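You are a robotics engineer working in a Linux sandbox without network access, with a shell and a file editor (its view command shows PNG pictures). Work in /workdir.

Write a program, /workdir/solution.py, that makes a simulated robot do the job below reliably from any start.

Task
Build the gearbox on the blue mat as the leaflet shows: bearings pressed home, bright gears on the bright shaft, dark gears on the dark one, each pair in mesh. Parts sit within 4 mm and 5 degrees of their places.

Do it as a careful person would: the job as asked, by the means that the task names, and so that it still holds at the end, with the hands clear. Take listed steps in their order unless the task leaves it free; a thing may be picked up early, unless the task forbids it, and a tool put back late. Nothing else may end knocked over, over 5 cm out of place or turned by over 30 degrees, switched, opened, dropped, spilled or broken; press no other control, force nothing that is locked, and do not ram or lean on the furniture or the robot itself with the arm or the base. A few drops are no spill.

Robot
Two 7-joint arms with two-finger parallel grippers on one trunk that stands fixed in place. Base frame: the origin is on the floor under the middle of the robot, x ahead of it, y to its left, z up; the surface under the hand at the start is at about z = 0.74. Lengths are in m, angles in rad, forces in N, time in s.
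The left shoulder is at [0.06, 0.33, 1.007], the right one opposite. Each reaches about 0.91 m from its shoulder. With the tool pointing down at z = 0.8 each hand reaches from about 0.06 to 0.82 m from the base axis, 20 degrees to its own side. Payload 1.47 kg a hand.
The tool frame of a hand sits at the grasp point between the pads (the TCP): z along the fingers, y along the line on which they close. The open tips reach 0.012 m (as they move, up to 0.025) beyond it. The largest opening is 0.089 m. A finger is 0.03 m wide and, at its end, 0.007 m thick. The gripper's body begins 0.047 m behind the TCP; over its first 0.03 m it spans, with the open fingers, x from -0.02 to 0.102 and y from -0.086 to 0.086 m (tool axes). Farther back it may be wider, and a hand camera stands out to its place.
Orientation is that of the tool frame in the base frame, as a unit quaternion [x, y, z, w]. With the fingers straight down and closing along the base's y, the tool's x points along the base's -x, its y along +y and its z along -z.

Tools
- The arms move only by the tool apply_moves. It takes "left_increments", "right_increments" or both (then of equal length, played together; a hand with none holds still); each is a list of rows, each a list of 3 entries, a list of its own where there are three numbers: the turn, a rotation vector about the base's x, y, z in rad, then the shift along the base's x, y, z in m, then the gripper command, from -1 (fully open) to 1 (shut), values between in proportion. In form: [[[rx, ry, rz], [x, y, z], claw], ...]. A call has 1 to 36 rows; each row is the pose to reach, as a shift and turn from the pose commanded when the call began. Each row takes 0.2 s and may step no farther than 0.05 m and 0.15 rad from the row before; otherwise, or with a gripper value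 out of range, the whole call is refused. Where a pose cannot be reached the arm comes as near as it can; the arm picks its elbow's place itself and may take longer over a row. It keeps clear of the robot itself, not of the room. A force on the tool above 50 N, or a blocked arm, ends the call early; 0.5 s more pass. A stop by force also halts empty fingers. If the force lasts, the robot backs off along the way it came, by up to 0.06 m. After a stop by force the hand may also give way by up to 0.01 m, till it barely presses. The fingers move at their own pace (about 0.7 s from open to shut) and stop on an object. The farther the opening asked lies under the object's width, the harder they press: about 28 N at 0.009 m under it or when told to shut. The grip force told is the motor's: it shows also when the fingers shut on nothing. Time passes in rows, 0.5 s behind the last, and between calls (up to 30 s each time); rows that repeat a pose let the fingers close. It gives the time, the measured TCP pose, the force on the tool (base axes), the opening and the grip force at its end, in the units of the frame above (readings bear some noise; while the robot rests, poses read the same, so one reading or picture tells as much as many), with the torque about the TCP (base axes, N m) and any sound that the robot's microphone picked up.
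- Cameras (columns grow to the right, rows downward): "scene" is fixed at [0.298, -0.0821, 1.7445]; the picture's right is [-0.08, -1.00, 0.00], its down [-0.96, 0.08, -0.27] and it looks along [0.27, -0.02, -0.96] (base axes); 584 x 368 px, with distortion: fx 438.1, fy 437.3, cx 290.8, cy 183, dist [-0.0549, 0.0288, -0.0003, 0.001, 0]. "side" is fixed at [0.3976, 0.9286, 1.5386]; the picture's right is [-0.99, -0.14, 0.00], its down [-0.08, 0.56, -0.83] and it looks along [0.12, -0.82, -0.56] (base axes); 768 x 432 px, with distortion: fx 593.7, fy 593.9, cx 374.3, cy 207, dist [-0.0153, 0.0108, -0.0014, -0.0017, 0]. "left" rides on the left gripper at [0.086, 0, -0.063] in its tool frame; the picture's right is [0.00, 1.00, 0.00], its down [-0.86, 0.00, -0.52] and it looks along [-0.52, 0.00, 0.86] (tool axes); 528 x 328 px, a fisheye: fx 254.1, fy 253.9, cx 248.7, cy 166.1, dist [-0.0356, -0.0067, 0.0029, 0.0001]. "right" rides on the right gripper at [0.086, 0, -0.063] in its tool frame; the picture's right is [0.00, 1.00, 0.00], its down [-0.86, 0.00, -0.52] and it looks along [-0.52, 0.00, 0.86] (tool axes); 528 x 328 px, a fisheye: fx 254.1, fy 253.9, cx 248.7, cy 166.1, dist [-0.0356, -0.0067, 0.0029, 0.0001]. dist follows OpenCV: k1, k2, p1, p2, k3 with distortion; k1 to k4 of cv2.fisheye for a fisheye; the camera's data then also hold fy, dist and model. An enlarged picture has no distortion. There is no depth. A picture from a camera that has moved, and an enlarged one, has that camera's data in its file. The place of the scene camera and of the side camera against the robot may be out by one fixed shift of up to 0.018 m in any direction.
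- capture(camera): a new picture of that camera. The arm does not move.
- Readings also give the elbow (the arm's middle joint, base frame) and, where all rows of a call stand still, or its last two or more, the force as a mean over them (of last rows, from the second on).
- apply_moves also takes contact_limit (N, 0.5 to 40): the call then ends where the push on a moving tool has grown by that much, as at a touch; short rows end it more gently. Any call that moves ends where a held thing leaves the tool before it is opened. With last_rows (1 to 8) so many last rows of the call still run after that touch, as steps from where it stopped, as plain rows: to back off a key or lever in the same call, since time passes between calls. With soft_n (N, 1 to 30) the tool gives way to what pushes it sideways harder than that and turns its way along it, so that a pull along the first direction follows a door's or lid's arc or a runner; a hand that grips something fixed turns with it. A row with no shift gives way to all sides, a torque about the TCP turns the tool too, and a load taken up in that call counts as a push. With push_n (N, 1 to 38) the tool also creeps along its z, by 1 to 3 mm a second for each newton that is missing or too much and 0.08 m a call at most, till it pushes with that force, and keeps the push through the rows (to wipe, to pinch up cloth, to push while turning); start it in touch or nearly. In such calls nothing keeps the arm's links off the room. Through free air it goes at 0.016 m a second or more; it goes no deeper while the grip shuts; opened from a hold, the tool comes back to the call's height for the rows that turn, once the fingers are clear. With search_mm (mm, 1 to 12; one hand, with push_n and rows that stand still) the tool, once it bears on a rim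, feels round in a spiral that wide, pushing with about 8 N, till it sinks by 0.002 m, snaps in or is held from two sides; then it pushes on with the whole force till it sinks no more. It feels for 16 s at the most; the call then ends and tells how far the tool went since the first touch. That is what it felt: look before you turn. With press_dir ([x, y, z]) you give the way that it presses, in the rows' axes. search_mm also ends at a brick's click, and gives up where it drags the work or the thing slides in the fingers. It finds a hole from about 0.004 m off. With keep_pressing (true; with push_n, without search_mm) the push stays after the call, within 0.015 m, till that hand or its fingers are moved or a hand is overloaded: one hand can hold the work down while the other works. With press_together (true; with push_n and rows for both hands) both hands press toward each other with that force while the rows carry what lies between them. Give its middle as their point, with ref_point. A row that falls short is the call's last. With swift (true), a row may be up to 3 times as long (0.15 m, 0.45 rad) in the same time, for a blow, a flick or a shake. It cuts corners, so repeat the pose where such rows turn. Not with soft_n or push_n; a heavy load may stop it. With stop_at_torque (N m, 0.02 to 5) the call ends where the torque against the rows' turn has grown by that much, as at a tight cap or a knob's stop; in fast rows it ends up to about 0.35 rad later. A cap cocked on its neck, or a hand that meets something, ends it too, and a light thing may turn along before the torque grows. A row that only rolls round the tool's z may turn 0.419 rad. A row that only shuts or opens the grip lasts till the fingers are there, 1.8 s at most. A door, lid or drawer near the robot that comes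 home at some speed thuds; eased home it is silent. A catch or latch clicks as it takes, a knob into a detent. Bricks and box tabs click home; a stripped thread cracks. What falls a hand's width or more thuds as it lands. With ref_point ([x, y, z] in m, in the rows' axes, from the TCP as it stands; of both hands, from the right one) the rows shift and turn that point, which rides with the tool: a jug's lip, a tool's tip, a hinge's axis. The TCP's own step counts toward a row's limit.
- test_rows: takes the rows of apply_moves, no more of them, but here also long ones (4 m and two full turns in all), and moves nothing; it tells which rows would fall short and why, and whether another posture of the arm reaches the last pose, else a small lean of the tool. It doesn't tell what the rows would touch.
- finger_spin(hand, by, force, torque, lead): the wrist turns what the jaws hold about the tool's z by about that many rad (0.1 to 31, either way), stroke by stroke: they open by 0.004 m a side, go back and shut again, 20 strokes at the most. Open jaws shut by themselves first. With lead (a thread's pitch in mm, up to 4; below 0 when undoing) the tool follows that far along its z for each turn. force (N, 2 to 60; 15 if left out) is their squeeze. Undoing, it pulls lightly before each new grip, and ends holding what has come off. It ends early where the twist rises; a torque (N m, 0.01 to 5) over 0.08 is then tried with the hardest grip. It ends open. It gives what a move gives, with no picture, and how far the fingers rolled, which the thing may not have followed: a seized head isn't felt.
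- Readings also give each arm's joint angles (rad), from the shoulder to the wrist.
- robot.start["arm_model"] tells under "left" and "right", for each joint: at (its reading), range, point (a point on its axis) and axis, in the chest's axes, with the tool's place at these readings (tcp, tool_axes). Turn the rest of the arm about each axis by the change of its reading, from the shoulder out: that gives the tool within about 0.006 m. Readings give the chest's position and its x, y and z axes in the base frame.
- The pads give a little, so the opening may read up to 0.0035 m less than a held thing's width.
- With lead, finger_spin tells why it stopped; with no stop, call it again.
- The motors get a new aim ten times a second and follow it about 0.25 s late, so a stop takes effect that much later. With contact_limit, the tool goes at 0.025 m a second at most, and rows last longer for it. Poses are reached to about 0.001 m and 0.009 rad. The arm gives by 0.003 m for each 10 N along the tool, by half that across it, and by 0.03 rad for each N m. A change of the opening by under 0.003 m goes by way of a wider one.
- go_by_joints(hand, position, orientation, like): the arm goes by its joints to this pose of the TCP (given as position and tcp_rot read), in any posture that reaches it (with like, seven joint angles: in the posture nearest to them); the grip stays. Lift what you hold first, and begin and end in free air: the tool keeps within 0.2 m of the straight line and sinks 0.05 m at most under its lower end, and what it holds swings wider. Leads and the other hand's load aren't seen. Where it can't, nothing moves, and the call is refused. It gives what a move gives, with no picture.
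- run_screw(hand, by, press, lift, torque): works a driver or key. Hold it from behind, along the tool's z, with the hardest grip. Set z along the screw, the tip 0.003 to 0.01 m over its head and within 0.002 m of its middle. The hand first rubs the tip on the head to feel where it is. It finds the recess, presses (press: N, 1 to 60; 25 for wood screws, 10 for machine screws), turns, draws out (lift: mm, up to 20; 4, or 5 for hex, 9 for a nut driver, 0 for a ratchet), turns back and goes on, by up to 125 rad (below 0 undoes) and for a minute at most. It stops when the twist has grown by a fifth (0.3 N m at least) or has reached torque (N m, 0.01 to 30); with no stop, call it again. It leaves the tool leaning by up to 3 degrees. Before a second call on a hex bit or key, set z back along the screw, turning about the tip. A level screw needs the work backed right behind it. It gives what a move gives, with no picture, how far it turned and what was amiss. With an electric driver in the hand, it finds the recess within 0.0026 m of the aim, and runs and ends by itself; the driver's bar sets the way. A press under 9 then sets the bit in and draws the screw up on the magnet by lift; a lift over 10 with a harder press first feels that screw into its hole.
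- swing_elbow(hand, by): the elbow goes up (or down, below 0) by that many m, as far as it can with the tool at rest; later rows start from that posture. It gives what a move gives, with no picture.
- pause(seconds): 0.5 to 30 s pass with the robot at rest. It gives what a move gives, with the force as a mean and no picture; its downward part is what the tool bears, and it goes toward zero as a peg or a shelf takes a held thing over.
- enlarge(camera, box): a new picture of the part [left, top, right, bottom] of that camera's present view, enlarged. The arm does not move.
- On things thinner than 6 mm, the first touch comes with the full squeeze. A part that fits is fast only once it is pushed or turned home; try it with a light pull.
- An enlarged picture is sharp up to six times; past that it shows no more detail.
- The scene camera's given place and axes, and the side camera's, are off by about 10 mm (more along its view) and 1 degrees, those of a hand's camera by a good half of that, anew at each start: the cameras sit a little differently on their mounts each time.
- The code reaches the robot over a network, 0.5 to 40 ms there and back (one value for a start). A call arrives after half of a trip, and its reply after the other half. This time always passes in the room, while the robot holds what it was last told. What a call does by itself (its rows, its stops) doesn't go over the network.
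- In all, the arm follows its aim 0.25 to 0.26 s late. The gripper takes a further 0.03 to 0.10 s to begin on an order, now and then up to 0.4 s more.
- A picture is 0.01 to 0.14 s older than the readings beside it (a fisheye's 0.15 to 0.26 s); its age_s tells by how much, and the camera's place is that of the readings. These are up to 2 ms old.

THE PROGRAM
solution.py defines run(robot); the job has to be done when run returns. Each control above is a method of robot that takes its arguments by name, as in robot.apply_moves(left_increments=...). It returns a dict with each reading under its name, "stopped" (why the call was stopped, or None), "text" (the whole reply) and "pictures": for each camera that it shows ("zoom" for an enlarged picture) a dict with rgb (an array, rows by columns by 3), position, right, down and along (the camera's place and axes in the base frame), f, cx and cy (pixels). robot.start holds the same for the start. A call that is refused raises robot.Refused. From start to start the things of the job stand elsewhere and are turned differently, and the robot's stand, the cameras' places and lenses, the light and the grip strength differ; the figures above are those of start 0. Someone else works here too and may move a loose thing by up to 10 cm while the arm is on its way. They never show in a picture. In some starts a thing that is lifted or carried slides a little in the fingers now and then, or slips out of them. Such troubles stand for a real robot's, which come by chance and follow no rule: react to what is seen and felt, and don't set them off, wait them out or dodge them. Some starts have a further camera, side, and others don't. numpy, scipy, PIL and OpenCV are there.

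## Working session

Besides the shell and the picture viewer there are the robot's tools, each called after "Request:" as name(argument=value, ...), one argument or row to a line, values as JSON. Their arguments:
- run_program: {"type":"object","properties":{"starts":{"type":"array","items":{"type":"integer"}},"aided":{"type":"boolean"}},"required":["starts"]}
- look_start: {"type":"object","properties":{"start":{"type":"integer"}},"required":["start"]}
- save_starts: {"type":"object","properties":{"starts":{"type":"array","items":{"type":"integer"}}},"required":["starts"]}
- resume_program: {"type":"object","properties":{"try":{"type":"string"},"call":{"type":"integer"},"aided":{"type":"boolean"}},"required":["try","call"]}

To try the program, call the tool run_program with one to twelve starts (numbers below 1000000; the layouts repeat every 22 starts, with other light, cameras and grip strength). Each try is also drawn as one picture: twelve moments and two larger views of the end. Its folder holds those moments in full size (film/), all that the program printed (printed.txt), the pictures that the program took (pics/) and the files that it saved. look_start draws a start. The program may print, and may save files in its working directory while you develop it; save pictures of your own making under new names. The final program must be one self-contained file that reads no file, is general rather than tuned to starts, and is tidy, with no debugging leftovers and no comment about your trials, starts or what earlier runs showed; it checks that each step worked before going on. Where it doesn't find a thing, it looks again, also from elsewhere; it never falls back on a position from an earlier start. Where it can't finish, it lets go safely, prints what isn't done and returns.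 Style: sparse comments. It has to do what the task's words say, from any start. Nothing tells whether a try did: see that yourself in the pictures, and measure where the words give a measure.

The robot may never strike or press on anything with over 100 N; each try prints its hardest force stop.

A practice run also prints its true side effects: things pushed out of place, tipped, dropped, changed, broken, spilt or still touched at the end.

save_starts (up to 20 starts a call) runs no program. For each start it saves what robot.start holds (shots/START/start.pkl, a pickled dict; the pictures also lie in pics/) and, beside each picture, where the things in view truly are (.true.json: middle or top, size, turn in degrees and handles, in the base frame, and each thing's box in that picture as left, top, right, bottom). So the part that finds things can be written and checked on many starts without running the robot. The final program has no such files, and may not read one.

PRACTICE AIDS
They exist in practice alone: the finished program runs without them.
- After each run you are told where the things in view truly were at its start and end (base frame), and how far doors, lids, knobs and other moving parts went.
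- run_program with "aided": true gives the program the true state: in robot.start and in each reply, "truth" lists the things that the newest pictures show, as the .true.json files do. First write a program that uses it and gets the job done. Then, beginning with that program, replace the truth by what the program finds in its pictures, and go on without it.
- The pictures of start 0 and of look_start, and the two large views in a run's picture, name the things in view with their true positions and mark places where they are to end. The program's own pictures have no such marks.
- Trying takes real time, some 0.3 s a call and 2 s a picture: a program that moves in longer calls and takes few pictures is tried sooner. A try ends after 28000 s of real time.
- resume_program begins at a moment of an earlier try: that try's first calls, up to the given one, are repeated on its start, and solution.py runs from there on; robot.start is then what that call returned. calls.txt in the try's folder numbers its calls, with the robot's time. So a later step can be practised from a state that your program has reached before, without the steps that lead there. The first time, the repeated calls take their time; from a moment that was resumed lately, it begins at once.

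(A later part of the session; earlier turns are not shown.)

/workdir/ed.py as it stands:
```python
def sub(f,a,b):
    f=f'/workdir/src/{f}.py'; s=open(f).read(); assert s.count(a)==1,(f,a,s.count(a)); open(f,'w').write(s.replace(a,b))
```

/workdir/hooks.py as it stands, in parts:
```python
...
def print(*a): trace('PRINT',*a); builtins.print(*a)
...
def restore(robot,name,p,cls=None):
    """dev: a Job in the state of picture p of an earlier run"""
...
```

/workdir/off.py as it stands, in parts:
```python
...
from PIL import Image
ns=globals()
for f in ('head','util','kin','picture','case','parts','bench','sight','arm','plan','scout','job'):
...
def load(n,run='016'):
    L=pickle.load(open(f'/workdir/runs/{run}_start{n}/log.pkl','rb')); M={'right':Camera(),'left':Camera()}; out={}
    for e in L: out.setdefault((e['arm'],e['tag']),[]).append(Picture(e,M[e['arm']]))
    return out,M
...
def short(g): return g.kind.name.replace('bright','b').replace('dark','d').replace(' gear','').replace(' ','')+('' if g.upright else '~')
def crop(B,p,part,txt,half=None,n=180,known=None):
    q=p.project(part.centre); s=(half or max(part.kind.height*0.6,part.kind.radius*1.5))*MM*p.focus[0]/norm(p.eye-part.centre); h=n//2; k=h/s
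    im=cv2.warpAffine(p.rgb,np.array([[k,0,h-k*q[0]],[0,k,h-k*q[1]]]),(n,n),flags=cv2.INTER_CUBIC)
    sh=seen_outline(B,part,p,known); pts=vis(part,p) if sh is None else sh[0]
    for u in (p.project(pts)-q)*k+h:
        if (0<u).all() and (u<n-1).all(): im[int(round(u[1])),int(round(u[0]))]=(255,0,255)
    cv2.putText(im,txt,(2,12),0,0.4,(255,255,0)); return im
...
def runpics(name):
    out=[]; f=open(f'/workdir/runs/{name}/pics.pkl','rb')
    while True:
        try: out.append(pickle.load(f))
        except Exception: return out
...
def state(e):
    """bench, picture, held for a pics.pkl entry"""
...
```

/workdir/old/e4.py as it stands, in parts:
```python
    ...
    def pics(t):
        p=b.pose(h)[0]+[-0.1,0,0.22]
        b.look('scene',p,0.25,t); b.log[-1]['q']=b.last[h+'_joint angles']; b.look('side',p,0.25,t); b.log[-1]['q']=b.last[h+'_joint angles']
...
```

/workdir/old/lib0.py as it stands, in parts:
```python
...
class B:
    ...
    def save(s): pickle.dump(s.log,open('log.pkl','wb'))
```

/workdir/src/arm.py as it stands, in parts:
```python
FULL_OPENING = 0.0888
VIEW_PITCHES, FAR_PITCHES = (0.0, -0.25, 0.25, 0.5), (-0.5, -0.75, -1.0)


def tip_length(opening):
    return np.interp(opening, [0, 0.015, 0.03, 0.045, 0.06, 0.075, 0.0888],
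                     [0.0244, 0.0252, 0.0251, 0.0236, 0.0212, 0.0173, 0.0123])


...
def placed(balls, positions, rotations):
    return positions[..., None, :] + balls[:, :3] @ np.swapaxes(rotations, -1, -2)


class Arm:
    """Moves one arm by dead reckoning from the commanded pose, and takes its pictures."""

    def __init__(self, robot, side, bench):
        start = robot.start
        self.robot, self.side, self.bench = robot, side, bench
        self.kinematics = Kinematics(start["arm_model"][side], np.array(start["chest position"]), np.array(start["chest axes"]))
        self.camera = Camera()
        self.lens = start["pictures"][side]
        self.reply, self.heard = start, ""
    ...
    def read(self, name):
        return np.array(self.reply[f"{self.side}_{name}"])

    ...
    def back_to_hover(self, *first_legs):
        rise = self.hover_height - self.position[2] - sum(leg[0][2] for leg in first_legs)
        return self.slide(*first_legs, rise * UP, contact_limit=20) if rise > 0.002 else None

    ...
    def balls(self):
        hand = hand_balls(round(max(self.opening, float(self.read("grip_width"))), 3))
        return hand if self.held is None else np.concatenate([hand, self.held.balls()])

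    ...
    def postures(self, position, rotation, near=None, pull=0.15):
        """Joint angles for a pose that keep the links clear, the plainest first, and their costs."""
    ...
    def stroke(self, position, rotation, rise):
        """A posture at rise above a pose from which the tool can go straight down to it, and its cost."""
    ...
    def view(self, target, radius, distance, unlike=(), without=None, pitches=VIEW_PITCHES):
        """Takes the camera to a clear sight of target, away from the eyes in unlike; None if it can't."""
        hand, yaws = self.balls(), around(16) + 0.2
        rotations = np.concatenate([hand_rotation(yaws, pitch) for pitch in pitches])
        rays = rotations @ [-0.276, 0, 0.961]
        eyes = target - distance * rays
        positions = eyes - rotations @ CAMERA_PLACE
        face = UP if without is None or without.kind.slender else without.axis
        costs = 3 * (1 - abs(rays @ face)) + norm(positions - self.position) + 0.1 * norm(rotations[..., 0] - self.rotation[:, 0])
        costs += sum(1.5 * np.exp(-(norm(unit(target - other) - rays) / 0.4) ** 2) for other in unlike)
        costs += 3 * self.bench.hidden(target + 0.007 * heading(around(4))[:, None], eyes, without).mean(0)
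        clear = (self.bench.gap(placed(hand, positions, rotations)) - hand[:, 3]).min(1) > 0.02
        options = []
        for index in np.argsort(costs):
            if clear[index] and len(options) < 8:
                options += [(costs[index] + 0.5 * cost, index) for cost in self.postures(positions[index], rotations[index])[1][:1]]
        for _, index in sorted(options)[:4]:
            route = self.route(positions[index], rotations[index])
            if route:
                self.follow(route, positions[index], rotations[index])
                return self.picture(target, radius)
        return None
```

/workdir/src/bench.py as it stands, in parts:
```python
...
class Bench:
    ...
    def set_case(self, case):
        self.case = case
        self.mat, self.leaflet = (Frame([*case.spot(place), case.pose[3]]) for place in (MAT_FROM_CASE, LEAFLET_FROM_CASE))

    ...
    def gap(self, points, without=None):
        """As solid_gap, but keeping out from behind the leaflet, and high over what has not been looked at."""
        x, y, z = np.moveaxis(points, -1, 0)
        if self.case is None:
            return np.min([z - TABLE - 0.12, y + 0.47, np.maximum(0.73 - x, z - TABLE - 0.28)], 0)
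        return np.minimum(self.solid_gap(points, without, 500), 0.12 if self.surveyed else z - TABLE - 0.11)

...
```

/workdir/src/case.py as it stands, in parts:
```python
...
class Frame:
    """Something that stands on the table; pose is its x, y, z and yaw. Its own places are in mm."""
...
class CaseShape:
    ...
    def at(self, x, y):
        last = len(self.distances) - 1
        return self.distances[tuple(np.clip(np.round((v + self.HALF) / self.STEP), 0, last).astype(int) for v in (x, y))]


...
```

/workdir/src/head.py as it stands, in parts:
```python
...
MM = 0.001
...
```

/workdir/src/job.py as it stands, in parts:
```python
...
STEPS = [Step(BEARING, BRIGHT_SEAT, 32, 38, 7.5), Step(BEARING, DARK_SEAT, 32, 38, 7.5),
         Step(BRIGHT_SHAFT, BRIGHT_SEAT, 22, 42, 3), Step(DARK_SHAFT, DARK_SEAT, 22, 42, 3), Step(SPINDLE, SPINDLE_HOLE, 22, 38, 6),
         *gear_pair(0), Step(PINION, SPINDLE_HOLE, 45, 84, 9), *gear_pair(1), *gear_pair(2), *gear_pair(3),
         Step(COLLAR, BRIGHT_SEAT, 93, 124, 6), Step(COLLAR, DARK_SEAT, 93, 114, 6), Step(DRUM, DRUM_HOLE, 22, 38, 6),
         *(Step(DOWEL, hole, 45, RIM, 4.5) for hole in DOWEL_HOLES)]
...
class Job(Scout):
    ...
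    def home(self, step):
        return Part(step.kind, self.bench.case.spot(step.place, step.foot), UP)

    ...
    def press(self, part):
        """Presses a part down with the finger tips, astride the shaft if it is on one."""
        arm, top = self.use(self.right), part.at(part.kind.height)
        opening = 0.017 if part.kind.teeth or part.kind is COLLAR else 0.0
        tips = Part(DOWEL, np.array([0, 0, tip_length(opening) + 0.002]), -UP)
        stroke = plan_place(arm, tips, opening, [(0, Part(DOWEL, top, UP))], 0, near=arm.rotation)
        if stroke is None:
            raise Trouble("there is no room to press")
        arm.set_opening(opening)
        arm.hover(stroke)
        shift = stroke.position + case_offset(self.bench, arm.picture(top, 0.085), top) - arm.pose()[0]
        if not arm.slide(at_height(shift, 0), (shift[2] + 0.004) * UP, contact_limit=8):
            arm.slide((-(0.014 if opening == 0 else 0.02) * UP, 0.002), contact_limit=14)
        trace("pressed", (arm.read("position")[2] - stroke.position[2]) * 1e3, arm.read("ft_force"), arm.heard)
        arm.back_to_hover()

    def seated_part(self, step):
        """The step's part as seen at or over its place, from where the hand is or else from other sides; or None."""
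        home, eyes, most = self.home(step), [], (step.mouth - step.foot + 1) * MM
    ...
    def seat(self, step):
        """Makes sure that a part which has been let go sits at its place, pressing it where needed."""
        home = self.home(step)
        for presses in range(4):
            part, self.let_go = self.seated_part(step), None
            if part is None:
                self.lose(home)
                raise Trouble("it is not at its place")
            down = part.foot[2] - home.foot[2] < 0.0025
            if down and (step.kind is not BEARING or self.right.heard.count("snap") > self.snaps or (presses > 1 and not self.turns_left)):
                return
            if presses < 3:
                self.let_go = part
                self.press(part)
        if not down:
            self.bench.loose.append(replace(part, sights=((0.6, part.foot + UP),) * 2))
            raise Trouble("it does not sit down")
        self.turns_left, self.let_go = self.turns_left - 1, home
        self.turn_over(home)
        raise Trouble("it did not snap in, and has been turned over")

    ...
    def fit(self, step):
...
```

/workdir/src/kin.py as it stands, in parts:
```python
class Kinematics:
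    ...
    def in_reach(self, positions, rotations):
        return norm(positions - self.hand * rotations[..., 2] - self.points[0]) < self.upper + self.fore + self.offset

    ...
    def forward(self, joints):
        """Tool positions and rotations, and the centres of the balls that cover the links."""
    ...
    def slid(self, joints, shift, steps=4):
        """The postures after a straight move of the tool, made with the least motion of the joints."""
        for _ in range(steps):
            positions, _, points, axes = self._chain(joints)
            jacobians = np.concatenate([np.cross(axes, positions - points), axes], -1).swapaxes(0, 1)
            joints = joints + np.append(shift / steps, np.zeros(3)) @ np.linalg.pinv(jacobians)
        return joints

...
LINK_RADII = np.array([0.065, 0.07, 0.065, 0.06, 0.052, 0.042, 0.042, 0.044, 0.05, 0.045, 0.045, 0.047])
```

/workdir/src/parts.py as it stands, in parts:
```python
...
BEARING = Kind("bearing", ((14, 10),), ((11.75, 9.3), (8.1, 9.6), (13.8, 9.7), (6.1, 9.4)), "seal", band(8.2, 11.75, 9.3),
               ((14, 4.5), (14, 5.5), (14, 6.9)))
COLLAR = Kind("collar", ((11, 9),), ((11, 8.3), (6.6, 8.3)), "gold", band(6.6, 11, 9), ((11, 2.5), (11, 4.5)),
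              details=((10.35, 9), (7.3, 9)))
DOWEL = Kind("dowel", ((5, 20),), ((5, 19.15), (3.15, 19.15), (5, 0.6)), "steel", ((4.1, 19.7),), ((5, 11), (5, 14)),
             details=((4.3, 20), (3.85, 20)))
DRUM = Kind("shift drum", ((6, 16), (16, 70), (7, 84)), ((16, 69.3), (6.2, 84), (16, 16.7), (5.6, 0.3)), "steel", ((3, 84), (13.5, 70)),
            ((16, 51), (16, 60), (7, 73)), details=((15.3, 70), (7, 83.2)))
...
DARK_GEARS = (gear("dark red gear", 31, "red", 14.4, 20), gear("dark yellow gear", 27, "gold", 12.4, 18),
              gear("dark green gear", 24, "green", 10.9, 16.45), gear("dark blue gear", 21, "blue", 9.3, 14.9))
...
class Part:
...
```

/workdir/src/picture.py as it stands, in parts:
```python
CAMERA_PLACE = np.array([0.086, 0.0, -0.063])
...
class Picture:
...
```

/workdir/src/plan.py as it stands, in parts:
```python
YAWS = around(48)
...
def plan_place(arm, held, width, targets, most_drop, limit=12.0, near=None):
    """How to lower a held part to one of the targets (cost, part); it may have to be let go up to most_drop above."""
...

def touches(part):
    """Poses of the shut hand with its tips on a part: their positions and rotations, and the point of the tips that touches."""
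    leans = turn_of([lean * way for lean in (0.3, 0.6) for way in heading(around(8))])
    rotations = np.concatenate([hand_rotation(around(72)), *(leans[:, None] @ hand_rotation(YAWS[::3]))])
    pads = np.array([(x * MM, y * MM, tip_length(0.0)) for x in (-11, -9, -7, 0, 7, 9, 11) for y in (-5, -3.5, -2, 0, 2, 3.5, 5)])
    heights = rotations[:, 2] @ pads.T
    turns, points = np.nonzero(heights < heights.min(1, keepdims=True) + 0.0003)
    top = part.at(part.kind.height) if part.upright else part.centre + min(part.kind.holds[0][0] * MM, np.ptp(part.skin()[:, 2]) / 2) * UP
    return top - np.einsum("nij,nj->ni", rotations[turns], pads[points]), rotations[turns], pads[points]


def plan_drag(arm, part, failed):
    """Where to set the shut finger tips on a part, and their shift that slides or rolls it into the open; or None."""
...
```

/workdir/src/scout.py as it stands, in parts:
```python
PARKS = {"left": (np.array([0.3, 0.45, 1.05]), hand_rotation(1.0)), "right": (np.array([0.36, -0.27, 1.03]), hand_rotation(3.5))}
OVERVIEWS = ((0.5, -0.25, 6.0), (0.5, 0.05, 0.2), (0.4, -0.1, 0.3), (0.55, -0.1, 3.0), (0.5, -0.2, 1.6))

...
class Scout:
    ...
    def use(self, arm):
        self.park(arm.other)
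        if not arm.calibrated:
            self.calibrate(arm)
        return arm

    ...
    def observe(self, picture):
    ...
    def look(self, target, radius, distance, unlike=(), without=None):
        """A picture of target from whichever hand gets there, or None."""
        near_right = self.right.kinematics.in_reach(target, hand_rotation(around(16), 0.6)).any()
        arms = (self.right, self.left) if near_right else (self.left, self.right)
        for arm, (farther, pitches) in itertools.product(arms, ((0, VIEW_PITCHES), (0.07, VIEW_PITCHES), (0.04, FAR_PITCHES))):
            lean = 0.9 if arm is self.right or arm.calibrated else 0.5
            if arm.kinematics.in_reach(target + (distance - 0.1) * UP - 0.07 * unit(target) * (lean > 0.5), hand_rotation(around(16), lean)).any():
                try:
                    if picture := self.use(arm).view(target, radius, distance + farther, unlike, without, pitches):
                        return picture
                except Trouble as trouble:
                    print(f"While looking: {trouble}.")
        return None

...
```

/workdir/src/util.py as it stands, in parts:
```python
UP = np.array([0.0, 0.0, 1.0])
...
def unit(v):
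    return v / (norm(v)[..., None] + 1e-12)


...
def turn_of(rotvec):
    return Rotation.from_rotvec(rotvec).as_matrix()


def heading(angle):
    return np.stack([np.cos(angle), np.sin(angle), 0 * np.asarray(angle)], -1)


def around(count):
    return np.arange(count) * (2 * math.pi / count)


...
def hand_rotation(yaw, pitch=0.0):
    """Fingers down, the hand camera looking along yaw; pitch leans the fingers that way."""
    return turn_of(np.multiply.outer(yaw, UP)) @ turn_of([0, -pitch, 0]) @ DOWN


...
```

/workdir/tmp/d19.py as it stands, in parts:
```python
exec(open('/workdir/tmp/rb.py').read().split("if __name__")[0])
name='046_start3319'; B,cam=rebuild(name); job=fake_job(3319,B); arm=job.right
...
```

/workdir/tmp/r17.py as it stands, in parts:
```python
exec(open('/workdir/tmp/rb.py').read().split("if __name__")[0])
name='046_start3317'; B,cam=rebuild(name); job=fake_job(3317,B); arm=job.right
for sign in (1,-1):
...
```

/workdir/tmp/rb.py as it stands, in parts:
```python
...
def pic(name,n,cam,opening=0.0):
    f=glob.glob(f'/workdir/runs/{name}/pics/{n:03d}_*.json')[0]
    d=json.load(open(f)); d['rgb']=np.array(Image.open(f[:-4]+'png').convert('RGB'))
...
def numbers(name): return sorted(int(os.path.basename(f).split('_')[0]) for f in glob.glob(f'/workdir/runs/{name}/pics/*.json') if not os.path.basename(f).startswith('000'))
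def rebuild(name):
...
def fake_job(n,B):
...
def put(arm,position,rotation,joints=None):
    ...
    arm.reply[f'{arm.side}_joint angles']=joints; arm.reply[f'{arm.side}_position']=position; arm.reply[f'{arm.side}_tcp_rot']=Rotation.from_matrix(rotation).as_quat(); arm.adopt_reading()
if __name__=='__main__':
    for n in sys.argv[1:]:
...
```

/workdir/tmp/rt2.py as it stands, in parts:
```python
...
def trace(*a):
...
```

```bash
cd /workdir && python - <<'E'
from ed import sub
s=open('src/scout.py').read()
a=s.index("        for arm, (farther, pitches) in itertools.product(arms"); b=s.index("                        return picture\n",a)
s=s[:a]+'''        for arm, (farther, pitches) in itertools.product(arms, VIEWS):
            if arm.kinematics.in_reach(*view_poses(target, distance + farther, pitches)).any():
                try:
                    if picture := self.use(arm).view(target, radius, distance + farther, unlike, without, pitches):
'''+s[b:]
open('src/scout.py','w').write(s)
sub('scout','''OVERVIEWS = (''','''VIEWS = ((0, VIEW_PITCHES), (0.07, VIEW_PITCHES), (0.04, (-0.5, -0.75, -1.0)))
OVERVIEWS = (''')
sub('arm','''VIEW_PITCHES, FAR_PITCHES = (0.0, -0.25, 0.25, 0.5), (-0.5, -0.75, -1.0)
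''','''VIEW_PITCHES = (0.0, -0.25, 0.25, 0.5)
''')
sub('arm','''class Arm:
''','''def view_poses(target, distance, pitches):
    """Positions and rotations of the tool at which its camera sees target just past the fingers."""
    rotations = np.concatenate([hand_rotation(around(16) + 0.2, pitch) for pitch in pitches])
    return target - rotations @ (CAMERA_PLACE + distance * np.array([-0.276, 0, 0.961])), rotations


class Arm:
''')
sub('arm','''        hand, yaws = self.balls(), around(16) + 0.2
        rotations = np.concatenate([hand_rotation(yaws, pitch) for pitch in pitches])
        rays = rotations @ [-0.276, 0, 0.961]
        eyes = target - distance * rays
        positions = eyes - rotations @ CAMERA_PLACE
''','''        hand, (positions, rotations) = self.balls(), view_poses(target, distance, pitches)
        eyes = positions + rotations @ CAMERA_PLACE
        rays = unit(target - eyes)
''')
# drag
sub('plan','''def touches(part):
    """Poses of the shut hand with its tips on a part: their positions and rotations, and the point of the tips that touches."""
    leans = turn_of([lean * way for lean in (0.3, 0.6) for way in heading(around(8))])
    rotations = np.concatenate([hand_rotation(around(72)), *(leans[:, None] @ hand_rotation(YAWS[::3]))])
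''','''def touches(part, shoulder):
    """Poses of the shut hand with its tips on a part: their positions and rotations, and the point of the tips that touches."""
    yaw = math.atan2(*(part.centre - shoulder)[1::-1])
    leans = turn_of([lean * way for lean in (0.3, 0.6) for way in heading(around(8))] + [[0, -lean, 0] for lean in (0.75, 0.87, 1.0)])
    rotations = turn_of(yaw * UP) @ np.concatenate([hand_rotation(around(72)), *(leans[:, None] @ hand_rotation(YAWS[::3]))])
''')
sub('plan','''touches(part)
''','''touches(part, arm.kinematics.points[0])
''')
# feel dowels
sub('job','''        """Presses a part down with the finger tips, astride the shaft if it is on one."""''','''        """Presses a part down with the finger tips, astride the shaft if it is on one; gives the height that its foot is felt at."""''')
sub('job','''arm.read("ft_force"), arm.heard)
        arm.back_to_hover()
''','''arm.read("ft_force"), arm.heard)
        felt = part.foot[2] + arm.read("position")[2] - stroke.position[2] + 0.003
        arm.back_to_hover()
        return felt
''')
sub('job','''        home = self.home(step)
        for presses in range(4):''','''        home, felt = self.home(step), math.inf
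        for presses in range(4):''')
sub('job','''            down = part.foot[2] - home.foot[2] < 0.0025
''','''            # a dowel that sticks askew in its hole can look seated, so it is also felt
            down = part.foot[2] - home.foot[2] < 0.0025 and (step.kind is not DOWEL or felt - home.foot[2] < 0.003)
''')
sub('job','''                self.press(part)
        if not down:''','''                felt = self.press(part)
        if not down:''')
E
cat > tmp/f17.py <<'E'
exec(open('/workdir/tmp/rb.py').read().split("if __name__")[0])
name='046_start3317'; B,cam=rebuild(name); job=fake_job(3317,B); arm=job.right
put(arm,np.array([0.8,-0.39,0.85]),hand_rotation(0,0.2))
for kind in (BEARING,COLLAR,DOWEL,DARK_GEARS[0]):
  for x,y in ((0.89,-0.408),(0.91,-0.408),(0.928,-0.408),(0.94,-0.408),(0.95,-0.408),(0.96,-0.408),(0.91,-0.49),(0.94,-0.48)):
    part=Part(kind,np.array([x,y,0.740]),UP,((0.8,UP),)); B.loose=[part]; t=time.time()
    views=[sum(len(arm.postures(p,r)[0])>0 and (B.gap(placed(arm.balls(),p,r))-arm.balls()[:,3]).min()>0.02 for p,r in zip(*view_poses(part.centre,0.22+f,ps))) for f,ps in VIEWS]
    plan=job.plan(part,next(s for s in STEPS if s.kind is kind)); d=None if plan else plan_drag(arm,part,[])
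    print(kind.name,x,y,views,plan and round(plan.cost,1),d and (round(d[0].cost,1),d[0].rotation[:,2],d[0].rotation[:,0],d[0].joints[3].round(2),d[1]*1e3),round(time.time()-t,1))
B.loose=[]
for A in ((604,-130),(604,-80),(654,-80),(654,-180)):
    B.set_case(Frame([A[0]*MM,A[1]*MM,0.74,0])); B.rack=None
    for k in (-2,-1):
        B.fitted=[job.home(s) for s in STEPS[:k]]; top=job.home(STEPS[k]).at(20)
        s=plan_place(arm,Part(DOWEL,np.array([0,0,tip_length(0)+0.002]),-UP),0.0,[(0,Part(DOWEL,top,UP))],0,near=arm.rotation); print(A,k,s and s.cost)
E
python tmp/f17.py
```

```text
bearing 0.89 -0.408 [0, 2, 5] 4.1 None 1.7
bearing 0.91 -0.408 [0, 1, 3] 4.8 None 1.7
bearing 0.928 -0.408 [0, 1, 2] None (2.0, array([ 0.84, -0.08, -0.54]), array([ 0.32, -0.74,  0.6 ]), 1.01, array([-36.37, -21.  ,   0.  ])) 1.1
bearing 0.94 -0.408 [0, 0, 1] None (2.4, array([ 0.84, -0.07, -0.54]), array([ 0.32, -0.74,  0.6 ]), 0.88, array([-40.57, -10.87,   0.  ])) 1.3
bearing 0.95 -0.408 [0, 0, 0] None (3.1, array([ 0.84, -0.07, -0.54]), array([ 0.13, -0.94,  0.32]), 0.74, array([-42.,   0.,   0.])) 0.9
bearing 0.96 -0.408 [0, 0, 0] None None 0.7
bearing 0.91 -0.49 [0, 1, 3] None None 0.7
bearing 0.94 -0.48 [0, 0, 0] None (4.0, array([ 0.83, -0.14, -0.54]), array([0.36, 0.88, 0.32]), 0.72, array([-25.98,  15.  ,   0.  ])) 0.9
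collar 0.89 -0.408 [0, 2, 5] 3.6 None 1.8
collar 0.91 -0.408 [0, 1, 3] 4.1 None 1.1
collar 0.928 -0.408 [0, 1, 2] None (2.0, array([ 0.84, -0.08, -0.54]), array([ 0.32, -0.74,  0.6 ]), 1.01, array([-36.37, -21.  ,   0.  ])) 0.7
collar 0.94 -0.408 [0, 0, 1] None (2.5, array([ 0.84, -0.07, -0.54]), array([ 0.32, -0.74,  0.6 ]), 0.88, array([-40.57, -10.87,   0.  ])) 1.0
collar 0.95 -0.408 [0, 0, 0] None (3.2, array([ 0.84, -0.07, -0.54]), array([ 0.13, -0.94,  0.32]), 0.74, array([-42.,   0.,   0.])) 0.8
collar 0.96 -0.408 [0, 0, 0] None None 0.6
collar 0.91 -0.49 [0, 1, 3] None None 0.5
collar 0.94 -0.48 [0, 0, 0] None (4.2, array([ 0.83, -0.14, -0.54]), array([0.36, 0.88, 0.32]), 0.72, array([-25.98,  15.  ,   0.  ])) 0.8
dowel 0.89 -0.408 [0, 2, 5] 2.1 None 4.5
dowel 0.91 -0.408 [0, 1, 3] 2.4 None 3.5
dowel 0.928 -0.408 [0, 1, 2] 3.3 None 1.8
dowel 0.94 -0.408 [0, 0, 1] None (4.4, array([ 0.84, -0.07, -0.54]), array([ 0.32, -0.74,  0.6 ]), 0.9, array([-6.93,  4.  ,  0.  ])) 1.2
dowel 0.95 -0.408 [0, 0, 0] None (4.6, array([ 0.84, -0.07, -0.54]), array([ 0.32, -0.74,  0.6 ]), 0.76, array([-6.93,  4.  ,  0.  ])) 0.8
dowel 0.96 -0.408 [0, 0, 0] None None 0.6
dowel 0.91 -0.49 [0, 1, 3] 5.2 None 1.2
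dowel 0.94 -0.48 [0, 0, 0] None (5.5, array([ 0.83, -0.14, -0.54]), array([0.17, 0.99, 0.  ]), 0.79, array([-4.  ,  6.93,  0.  ])) 0.8
dark red gear 0.89 -0.408 [0, 2, 5] 5.4 None 1.4
dark red gear 0.91 -0.408 [0, 1, 3] 6.3 None 1.1
dark red gear 0.928 -0.408 [0, 1, 2] None (1.6, array([ 0.84, -0.08, -0.54]), array([ 0.32, -0.74,  0.6 ]), 1.02, array([-36.37, -21.  ,   0.  ])) 1.1
dark red gear 0.94 -0.408 [0, 0, 1] None (2.0, array([ 0.84, -0.07, -0.54]), array([ 0.12, -0.94,  0.32]), 0.89, array([-42.,   0.,   0.])) 1.3
dark red gear 0.95 -0.408 [0, 0, 0] None (2.8, array([ 0.84, -0.07, -0.54]), array([ 0.13, -0.94,  0.32]), 0.75, array([-42.,   0.,   0.])) 1.1
dark red gear 0.96 -0.408 [0, 0, 0] None None 0.9
dark red gear 0.91 -0.49 [0, 1, 3] None None 0.8
dark red gear 0.94 -0.48 [0, 0, 0] None (3.6, array([ 0.83, -0.14, -0.54]), array([0.36, 0.88, 0.32]), 0.73, array([-25.98,  15.  ,   0.  ])) 1.1
(604, -130) -2 0.015991746452352858
(604, -130) -1 0.01905706447988044
(604, -80) -2 0.015991746452352858
(604, -80) -1 0.015991746452352778
(654, -80) -2 0.015991746452352858
(654, -80) -1 0.015991746452352858
(654, -180) -2 0.015991746452352858
(654, -180) -1 0.01905706447988044
```

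```bash
cd /workdir && python - <<'E'
from ed import sub
sub('scout','''(0.04, (-0.5, -0.75, -1.0)))''','''(0.04, FAR_PITCHES), (0.14, FAR_PITCHES))''')
sub('arm','''VIEW_PITCHES = (0.0, -0.25, 0.25, 0.5)
''','''VIEW_PITCHES, FAR_PITCHES = (0.0, -0.25, 0.25, 0.5), (-0.5, -0.75, -1.0)
''')
sub('plan','''    leans = turn_of([lean * way for lean in (0.3, 0.6) for way in heading(around(8))] + [[0, -lean, 0] for lean in (0.75, 0.87, 1.0)])
''','''    outward = [lean * way for lean in (0.75, 0.87, 1.0) for way in heading(np.radians([-110, -90, -70]))]
    leans = turn_of([lean * way for lean in (0.3, 0.6) for way in heading(around(8))] + outward)
''')
E
python tmp/f17.py | head -16
cat > tmp/fake.py <<'E'
exec(open('/workdir/tmp/rb.py').read().split("if __name__")[0])
name,nf=sys.argv[1],int(sys.argv[2]); B,cam=rebuild(name); n=int(name.split('start')[1]); job=fake_job(n,B)
N=numbers(name); B.surveyed=False
ps=[pic(name,k,cam) for k in N[2:int(sys.argv[3])]]
for p in ps: job.observe(p)
fitted=[job.home(s) for s in STEPS[:nf]]; loose=[g for g in B.loose if g.sure and g.kind in [s.kind for s in STEPS[nf:]]]
for g in loose: print(short(g),g.centre*1e3,round(g.score,2))
if sys.argv[4:]: loose=eval(sys.argv[4])
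os.makedirs(f'/workdir/runs/fake_start{n}',exist_ok=True)
pickle.dump(dict(arm='right',mount=cam.mount,grey=cam.grey,frames=[f.pose for f in(B.case,B.mat,B.leaflet,B.rack)],loose=[(g.kind.name,g.foot,g.axis,g.sights) for g in loose],fitted=[(g.kind.name,g.foot,g.axis,()) for g in fitted],held=None),open(f'/workdir/runs/fake_start{n}/pics.pkl','wb'))
pickle.dump([dict(json.load(open(glob.glob(f'/workdir/runs/{name}/pics/{k:03d}_*.json')[0])),rgb=p.rgb) for k,p in zip(N[2:7],ps)],open(f'/workdir/runs/fake_start{n}/earlier.pkl','wb'))
E
sed -i 's/^ns=globals()/ns=globals(); trace=lambda *a:None/' off.py; grep -n "trace" off.py | head -3
python tmp/fake.py 046_start3317 1 16 "[g for g in loose if g.kind is not BEARING or g.centre[1]<-0.3]"; cat build.py
```

```text
bearing 0.89 -0.408 [0, 2, 5, 8] 4.1 None 1.5
bearing 0.91 -0.408 [0, 1, 3, 8] 4.8 None 1.1
bearing 0.928 -0.408 [0, 1, 2, 6] None (2.0, array([ 0.84, -0.08, -0.54]), array([ 0.32, -0.74,  0.6 ]), 1.01, array([-36.37, -21.  ,   0.  ])) 0.9
bearing 0.94 -0.408 [0, 0, 1, 6] None (2.4, array([ 0.84, -0.07, -0.54]), array([ 0.32, -0.74,  0.6 ]), 0.88, array([-40.57, -10.87,   0.  ])) 2.0
bearing 0.95 -0.408 [0, 0, 0, 5] None (3.1, array([ 0.84, -0.07, -0.54]), array([ 0.13, -0.94,  0.32]), 0.74, array([-42.,   0.,   0.])) 1.5
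bearing 0.96 -0.408 [0, 0, 0, 5] None None 1.4
bearing 0.91 -0.49 [0, 1, 3, 5] None (1.6, array([ 0.72, -0.43, -0.54]), array([ 0.44, -0.31,  0.84]), 1.0, array([-21.  ,  36.37,   0.  ])) 2.8
bearing 0.94 -0.48 [0, 0, 0, 3] None (4.0, array([ 0.83, -0.14, -0.54]), array([0.36, 0.88, 0.32]), 0.72, array([-25.98,  15.  ,   0.  ])) 1.2
collar 0.89 -0.408 [0, 2, 5, 8] 3.6 None 1.5
collar 0.91 -0.408 [0, 1, 3, 8] 4.1 None 1.0
collar 0.928 -0.408 [0, 1, 2, 6] None (2.0, array([ 0.84, -0.08, -0.54]), array([ 0.32, -0.74,  0.6 ]), 1.01, array([-36.37, -21.  ,   0.  ])) 0.9
collar 0.94 -0.408 [0, 0, 1, 6] None (2.5, array([ 0.84, -0.07, -0.54]), array([ 0.32, -0.74,  0.6 ]), 0.88, array([-40.57, -10.87,   0.  ])) 2.0
collar 0.95 -0.408 [0, 0, 0, 5] None (3.2, array([ 0.84, -0.07, -0.54]), array([ 0.13, -0.94,  0.32]), 0.74, array([-42.,   0.,   0.])) 1.3
collar 0.96 -0.408 [0, 0, 0, 5] None None 1.2
collar 0.91 -0.49 [0, 1, 3, 5] None (1.7, array([ 0.72, -0.43, -0.54]), array([ 0.44, -0.31,  0.84]), 0.99, array([-21.  ,  36.37,   0.  ])) 2.1
collar 0.94 -0.48 [0, 0, 0, 3] None (4.2, array([ 0.83, -0.14, -0.54]), array([0.36, 0.88, 0.32]), 0.72, array([-25.98,  15.  ,   0.  ])) 1.1
3:ns=globals(); trace=lambda *a:None
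62:def trace(*a): pass
collar [ 418.82 -230.7   744.69] 0.89
bshaft [ 717.12 -292.67  796.19] 0.67
bearing [ 840.85 -395.32  745.19] 0.9
shiftdrum [ 614.21 -486.96  782.19] 0.7
dowel [ 782.08 -393.55  750.19] 0.7
dshaft [ 720.98 -338.74  791.19] 0.63
spindle [ 420.21 -285.57  771.19] 0.61
bblue [455.03  86.93 746.19] 0.88
dblue [464.35 179.06 746.19] 0.8
dred [432.98  15.46 746.19] 0.57
bearing [ 438.22 -110.98  745.19] 0.55
dowel [ 713.11 -240.87  750.19] 0.34
bred [ 612.58 -269.96  746.19] 0.62
dgreen [711.45 101.18 746.19] 0.8
bgreen [674.14  13.1  746.19] 0.78
byellow [642.22  93.74 746.19] 0.51
import sys,re
parts=[open(f'/workdir/src/{f}.py').read().strip('\n') for f in ('head','util','kin','picture','case','parts','bench','sight','arm','plan','scout','job')]
s=parts[0]+'\n'+parts[1]+'\n\n\n'+'\n\n\n'.join(parts[2:])+'\n'
if 'final' in sys.argv: s=''.join(l for l in s.splitlines(True) if not l.lstrip().startswith('trace('))
else: s+='\n\n'+open('/workdir/hooks.py').read()+(open(sys.argv[1]).read() if sys.argv[1:] else '')
compile(s,'solution.py','exec'); open('/workdir/solution.py','w').write(s); print(len(s.splitlines()),'lines')
```

```bash
cd /workdir && python tmp/fake.py 046_start3319 17 16 "[]" >/dev/null; sed -n 495,560p runs/046_start3319/calls.txt | tr '\n' ';'; cat > tmp/x_res.py <<'E'
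def run(robot):
    try:
        far=robot.start['right_position'][0]>0.72; name='fake_start3317' if far else 'fake_start3319'
        job=restore(robot,name,1); job.earlier=[Picture(d,job.right.camera) for d in pickle.load(open(f'/workdir/runs/{name}/earlier.pkl','rb'))]
        if not far: job.let_go=job.home(job.todo[0]); job.right.hover_height=job.right.position[2]
        job.fit(job.todo[0])
    except Exception: trace('EXC',traceback.format_exc()); builtins.print(traceback.format_exc()[-600:])
E
python build.py tmp/x_res.py
```

```text
495 755.9 s enlarge;496 760.4 s go_by_joints;497 760.7 s enlarge;498 771.8 s go_by_joints;499 772.1 s enlarge;500 776.5 s go_by_joints;501 776.8 s enlarge;502 782.7 s go_by_joints;503 783.0 s enlarge;504 786.0 s go_by_joints;505 786.3 s enlarge;506 796.4 s apply_moves;507 797.9 s go_by_joints;508 798.2 s enlarge;509 800.9 s apply_moves;510 801.9 s apply_moves;511 802.2 s enlarge;512 805.3 s apply_moves;513 806.4 s go_by_joints;514 808.0 s go_by_joints;515 808.9 s go_by_joints;516 809.7 s go_by_joints;517 811.3 s go_by_joints;518 812.2 s go_by_joints;519 813.2 s go_by_joints;520 814.1 s go_by_joints;521 815.1 s go_by_joints;522 816.0 s go_by_joints;523 817.0 s go_by_joints;524 817.3 s enlarge;525 822.1 s apply_moves;526 822.4 s enlarge;527 824.5 s apply_moves;528 824.8 s enlarge;529 832.5 s apply_moves;530 833.3 s apply_moves;531 833.6 s enlarge;532 833.7 s capture;533 834.9 s enlarge;534 839.2 s apply_moves;535 841.0 s go_by_joints;536 842.0 s go_by_joints;537 843.8 s go_by_joints;538 844.0 s enlarge;539 848.1 s apply_moves;540 848.4 s enlarge;541 850.5 s apply_moves;542 850.9 s enlarge;543 850.9 s capture;544 852.1 s enlarge;545 859.9 s apply_moves;546 860.6 s apply_moves;547 860.9 s enlarge;548 861.0 s enlarge;549 862.5 s apply_moves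;550 862.8 s enlarge;551 862.9 s capture;552 864.4 s enlarge;553 872.2 s apply_moves;554 873.1 s apply_moves;555 877.9 s apply_moves;556 878.1 s enlarge;557 884.4 s go_by_joints;558 884.7 s enlarge;559 889.7 s go_by_joints;560 890.0 s enlarge;2465 lines
```

Request:
resume_program(
  try="046_start3317",
  call=75,
)

```text
start 3317: the program ran to its end; ended at 273 s after 63 calls; force stops 0; side effects: none; picture: runs/047_start3317/film.png
truly, at the start (base frame, m): long bright shaft middle [0.717, -0.294, 0.796], turned -85.0 degrees; dark shaft middle [0.721, -0.34, 0.791], turned -85.0 degrees; short yellow-plated spindle middle [0.421, -0.287, 0.771], turned 31.0 degrees; shift drum middle [0.614, -0.488, 0.782], turned -81.0 degrees; bronze thrust collar middle [0.42, -0.232, 0.744], turned -124.0 degrees; hollow dowel middle [0.702, -0.236, 0.75], turned 129.0 degrees; bronze thrust collar middle [0.588, -0.352, 0.744], turned -103.0 degrees; hollow dowel middle [0.783, -0.395, 0.75], turned 130.0 degrees; bright red-ringed gear middle [0.607, -0.263, 0.746], turned 132.0 degrees; dark red-ringed gear middle [0.444, 0.004, 0.746], turned -2.0 degrees; bright yellow-ringed gear middle [0.654, 0.098, 0.746], turned 100.0 degrees; dark yellow-ringed gear middle [0.571, 0.033, 0.746], turned 100.0 degrees; bright green-ringed gear middle [0.683, 0.02, 0.746], turned -100.0 degrees; dark green-ringed gear middle [0.719, 0.104, 0.746], turned 68.0 degrees; bright blue-ringed gear middle [0.454, 0.087, 0.746], turned 132.0 degrees; dark blue-ringed gear middle [0.464, 0.178, 0.746], turned -54.0 degrees
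truly, at the end (base frame, m): long bright shaft middle [0.717, -0.294, 0.796], turned -85.0 degrees; dark shaft middle [0.721, -0.34, 0.791], turned -85.0 degrees; short yellow-plated spindle middle [0.421, -0.287, 0.771], turned 31.0 degrees; shift drum middle [0.544, -0.392, 0.756], turned -80.0 degrees; bronze thrust collar middle [0.42, -0.232, 0.744], turned -124.0 degrees; hollow dowel middle [0.702, -0.236, 0.75], turned 129.0 degrees; bronze thrust collar middle [0.588, -0.352, 0.744], turned -103.0 degrees; hollow dowel middle [0.783, -0.395, 0.75], turned 130.0 degrees; dark red-ringed gear middle [0.444, 0.004, 0.746], turned -2.0 degrees; bright yellow-ringed gear middle [0.654, 0.098, 0.746], turned 100.0 degrees; dark yellow-ringed gear middle [0.571, 0.033, 0.746], turned 100.0 degrees; bright green-ringed gear middle [0.683, 0.02, 0.746], turned -100.0 degrees; dark green-ringed gear middle [0.719, 0.104, 0.746], turned 68.0 degrees; bright blue-ringed gear middle [0.454, 0.087, 0.746], turned 132.0 degrees; dark blue-ringed gear middle [0.464, 0.178, 0.746], turned -54.0 degrees; white-ringed kick pinion middle [0.586, 0.153, 0.746], turned -178.0 degrees
```

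```bash
cd /workdir && cut -c1-260 runs/047_start3317/log.txt; cat runs/047_start3317/printed.txt
```

```text
0s #0 p0 STEP bearing 0
157s #2 p1 loose collar(419,-231)0.89 bshaft(717,-293)0.67 shiftdrum(614,-487)0.70 dowel(782,-394)0.71 dshaft(721,-339)0.63 spindle(420,-286)0.61 bblue(455,87)0.88 dblue(464,179)0.80 dred(433,15)0.57 dowel(713,-241)0.34 bred(613,-270)0.62 dgreen(711,101)0.80 b
179s #10 p4 calibrated left [ 604.65 -129.51  740.1     7.02] [11 11 11] [ 3.04 -1.79  9.37 -3.09 -9.56 -9.83]
188s #14 p5 loose collar(419,-231)0.89 bshaft(717,-293)0.67 shiftdrum(614,-487)0.70 dowel(782,-394)0.71 dshaft(721,-339)0.63 spindle(420,-286)0.61 bblue(455,87)0.88 dblue(464,179)0.80 dred(433,15)0.57 dowel(713,-241)0.34 bred(613,-270)0.62 dgreen(711,101)0.80 
188s #14 p5 plan bearing@[ 927.8 -408.5  745.2] s0.90x2 None
200s #18 p6 hover bearing@[ 927.9 -408.5  745.2] s0.92x1 [ 0.14 -0.07  0.  ]
210s #20 p6 dragged [c2.4 yaw1.98 p-0.64 o0 d0.0] [-36.37 -21.     0.  ] [-35.26 -21.91  -0.39] [0.  1.1 2.4]
214s #21 p6 STEP bearing 1
220s #24 p7 loose collar(419,-231)0.89 bshaft(717,-293)0.67 shiftdrum(614,-487)0.70 dowel(782,-394)0.71 dshaft(721,-339)0.63 spindle(420,-286)0.61 bblue(455,87)0.88 dblue(464,179)0.80 dred(433,15)0.57 dowel(713,-241)0.34 bred(613,-270)0.62 dgreen(711,101)0.80 
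222s #26 p8 loose collar(419,-231)0.89 bshaft(717,-293)0.67 shiftdrum(614,-487)0.70 dowel(782,-394)0.71 dshaft(721,-339)0.63 spindle(420,-286)0.61 bblue(455,87)0.88 dblue(464,179)0.80 dred(433,15)0.57 dowel(713,-241)0.34 bred(613,-270)0.62 dgreen(711,101)0.80 
222s #26 p8 plan bearing@[ 892.3 -429.5  745.2] s0.87x2 right c3.7 [c2.5 yaw2.88 p-0.55 o38 d0.0] [c1.2 yaw3.40 p-0.55 o32 d6.0] held[-7.  0. 30.] p-0.55 out[0. 0.] to [ 604. -169.  772.] t0.00
232s #30 p9 hover bearing@[ 891.9 -429.3  745.2] s0.86x1 [-0.43  0.19  0.  ]
232s #30 p9 joints [-0.08 -0.01  0.18  0.01 -0.24 -0.01  0.1 ] [-0.09  1.3  -0.03  0.77 -0.12  0.53  0.25]
237s #32 p9 gripped 27.60 28.00 [ 0.  -0.2  1.8] [-0.1   1.31 -0.03  0.75 -0.12  0.54  0.25]
237s #33 p10 held [-0.01 -0.    0.51] look 0.81 [ 0.44 -0.1  -1.21] 0.05
254s #48 p11 load 0.81 0.63 0.64 [-0.02 -0.01  0.1 ] -0.26
256s #50 p12 case offset [-0.22 -0.25  0.26 -1.21] 144 0.97
258s #51 p12 lowered False 0.00 [-0.13  0.04 -0.2 ] [ 0.22 -0.59 -0.02]
262s #54 p13 case offset [-0.51 -0.09 -0.16 -0.56] 137 0.97
262s #54 p13 above bearing@[ 603.4 -168.7  778.3] s0.81x1 [-0.19 -0.1   1.07]
265s #57 p14 case offset [ 0.23 -0.37  0.34  0.13] 151 0.97
270s #59 p14   > apply_moves  ['heard: snap']
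270s #59 p14 pressed -3.35 [-4.1 -0.9 11.6] heard: snap
273s #61 p15 case offset [ 0.24 -0.15  0.26  0.49] 153 0.98
273s #61 p15 above bearing@[ 603.9 -168.4  777.6] s0.81x1 [0.25 0.25 0.45]
```

View /workdir/runs/047_start3317/film.png

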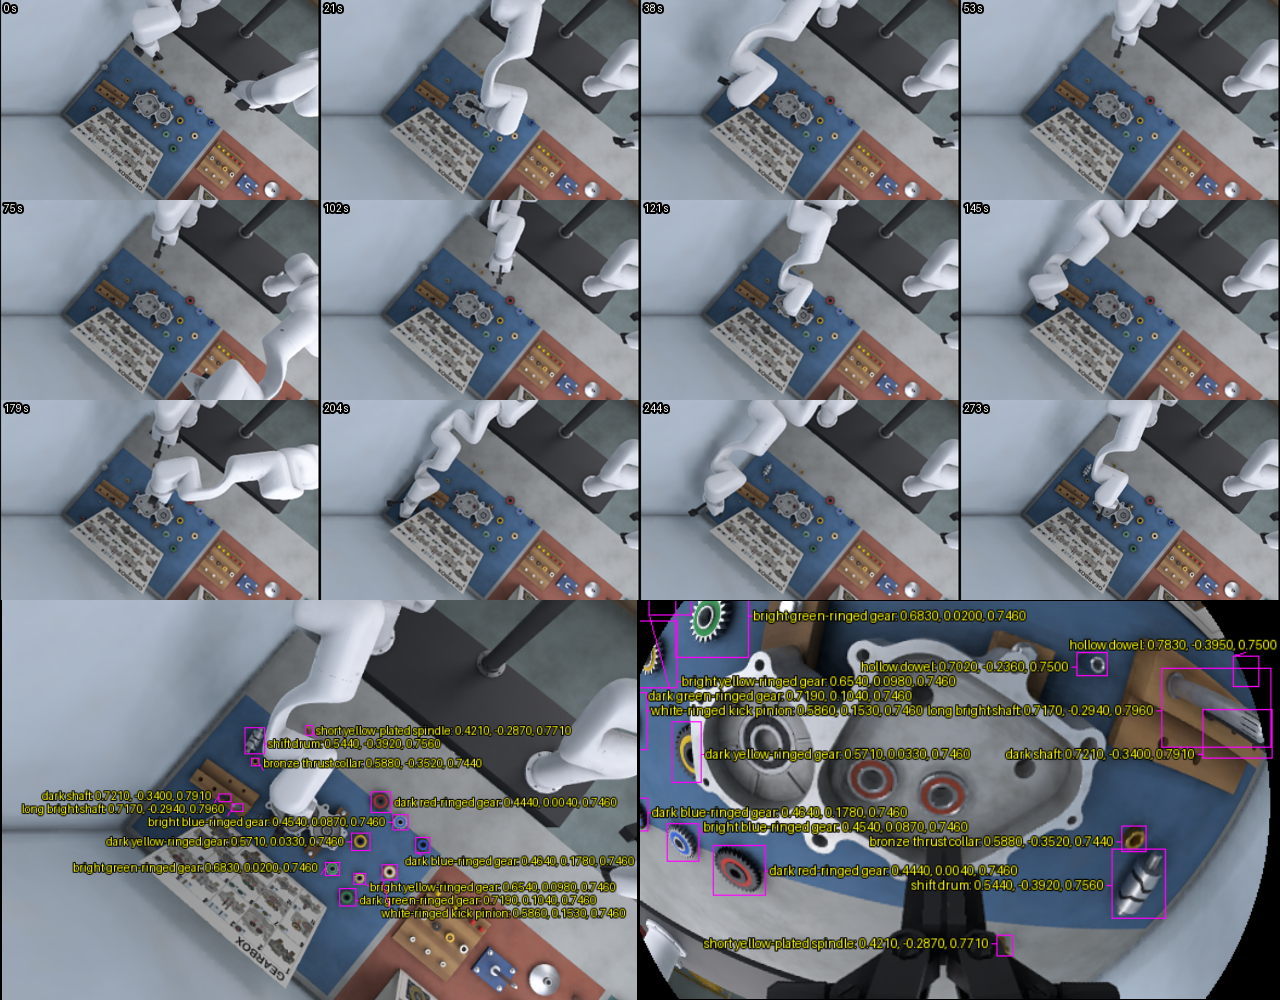

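```bash
cd /workdir && ls runs/047_start3317/film; python - <<'E'
from PIL import Image
import glob
F=sorted(glob.glob('/workdir/runs/047_start3317/film/*.png')); print([Image.open(f).size for f in F][:3])
ims=[Image.open(f).convert('RGB') for f in F[8:11]]; w,h=ims[0].size
out=Image.new('RGB',(1500,600))
for i,im in enumerate(ims): out.paste(im.crop((int(.13*w),0,int(.6*w),int(.9*h))).resize((500,600),Image.LANCZOS),(500*i,0))
out.save('/workdir/tmp/v.png')
E
cat > tmp/g17.py <<'E'
exec(open('/workdir/tmp/rb.py').read().split("if __name__")[0])
E=runpics('047_start3317'); B,p,_=state(E[5]); job=fake_job(3317,B); arm=job.right; put(arm,*PARKS['right'])
part=[g for g in B.loose if g.kind is BEARING][0]; drum=[g for g in B.loose if g.kind is DRUM][0]
s,shift=plan_drag(arm,part,[]); K=arm.kinematics
j=s.joints[None]
for name,sh in (('hover',0*UP),('down',-s.rise*UP),('drag',shift),('up',s.rise*UP)):
    j=K.slid(j,sh); L=K.forward(j)[2][0]; print(name,j[0],(drum.gap(L)-LINK_RADII)*1e3, L[[1,3,4,7]]*1e3)
print(np.array([e['position'] for e in E[4:10]])*1e3)
E
python tmp/g17.py; sed -n 76,105p runs/047_start3317/calls.txt | tr '\n' ';'
```

```text
00_0s.png
01_21s.png
02_38s.png
03_53s.png
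04_75s.png
05_102s.png
06_121s.png
07_145s.png
08_179s.png
09_204s.png
10_244s.png
11_273s.png
[(640, 400), (640, 400), (640, 400)]
hover [-0.11  1.25  0.01  1.01 -0.12 -0.12  0.89] [396.32 281.42 308.9  243.41 163.68  96.62  62.92  46.56  78.52 136.7  141.18 153.98] [[ 346.87 -417.83 1050.15]
 [ 457.53 -374.98 1064.22]
 [ 534.31 -383.17 1000.67]
 [ 663.03 -451.85  897.52]]
down [-0.11  1.39  0.    0.89 -0.12 -0.14  0.89] [376.74 253.39 282.58 207.44 126.76  52.95  18.89  13.35  55.15 103.43 114.53 135.49] [[ 350.16 -417.56 1008.07]
 [ 461.09 -374.53 1019.24]
 [ 536.27 -382.81  953.82]
 [ 662.24 -451.65  847.43]]
drag [-0.16  1.22  0.02  1.22 -0.16 -0.31  0.88] [398.16 286.99 308.43 228.21 140.84  62.96  15.04 -17.96  27.4   73.22  78.01  94.1 ] [[ 341.45 -431.22 1056.11]
 [ 454.66 -393.32 1050.86]
 [ 517.98 -401.78  973.92]
 [ 623.64 -470.94  847.51]]
up [-0.17  1.09  0.03  1.32 -0.16 -0.27  0.89] [418.93 319.24 339.68 267.25 180.24 107.4   62.9   30.28  54.26 112.58 107.72 116.3 ] [[ 332.13 -431.22 1094.01]
 [ 445.51 -393.45 1093.52]
 [ 511.96 -401.91 1019.27]
 [ 623.06 -471.06  897.61]]
[[ 718.8 -366.4  967.2]
 [ 887.5 -469.5  908.7]
 [ 761.2 -334.1  917.7]
 [ 754.5 -337.6  917.5]
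 [ 921.5 -436.8  918.6]
 [ 921.  -437.8  868.3]]
76 152.6 s capture;77 152.7 s capture;78 156.8 s go_by_joints;79 157.1 s enlarge;80 160.7 s go_by_joints;81 164.2 s go_by_joints;82 164.5 s enlarge;83 170.0 s go_by_joints;84 170.3 s enlarge;85 173.1 s go_by_joints;86 179.3 s go_by_joints;87 179.6 s enlarge;88 182.1 s go_by_joints;89 184.0 s go_by_joints;90 187.8 s go_by_joints;91 188.2 s enlarge;92 192.4 s apply_moves;93 197.7 s go_by_joints;94 199.6 s go_by_joints;95 199.9 s enlarge;96 204.0 s apply_moves;97 210.5 s apply_moves;98 214.4 s apply_moves;99 217.1 s go_by_joints;100 219.7 s go_by_joints;101 220.0 s enlarge;102 221.6 s go_by_joints;103 221.9 s enlarge;104 227.1 s apply_moves;105 231.4 s go_by_joints;
```

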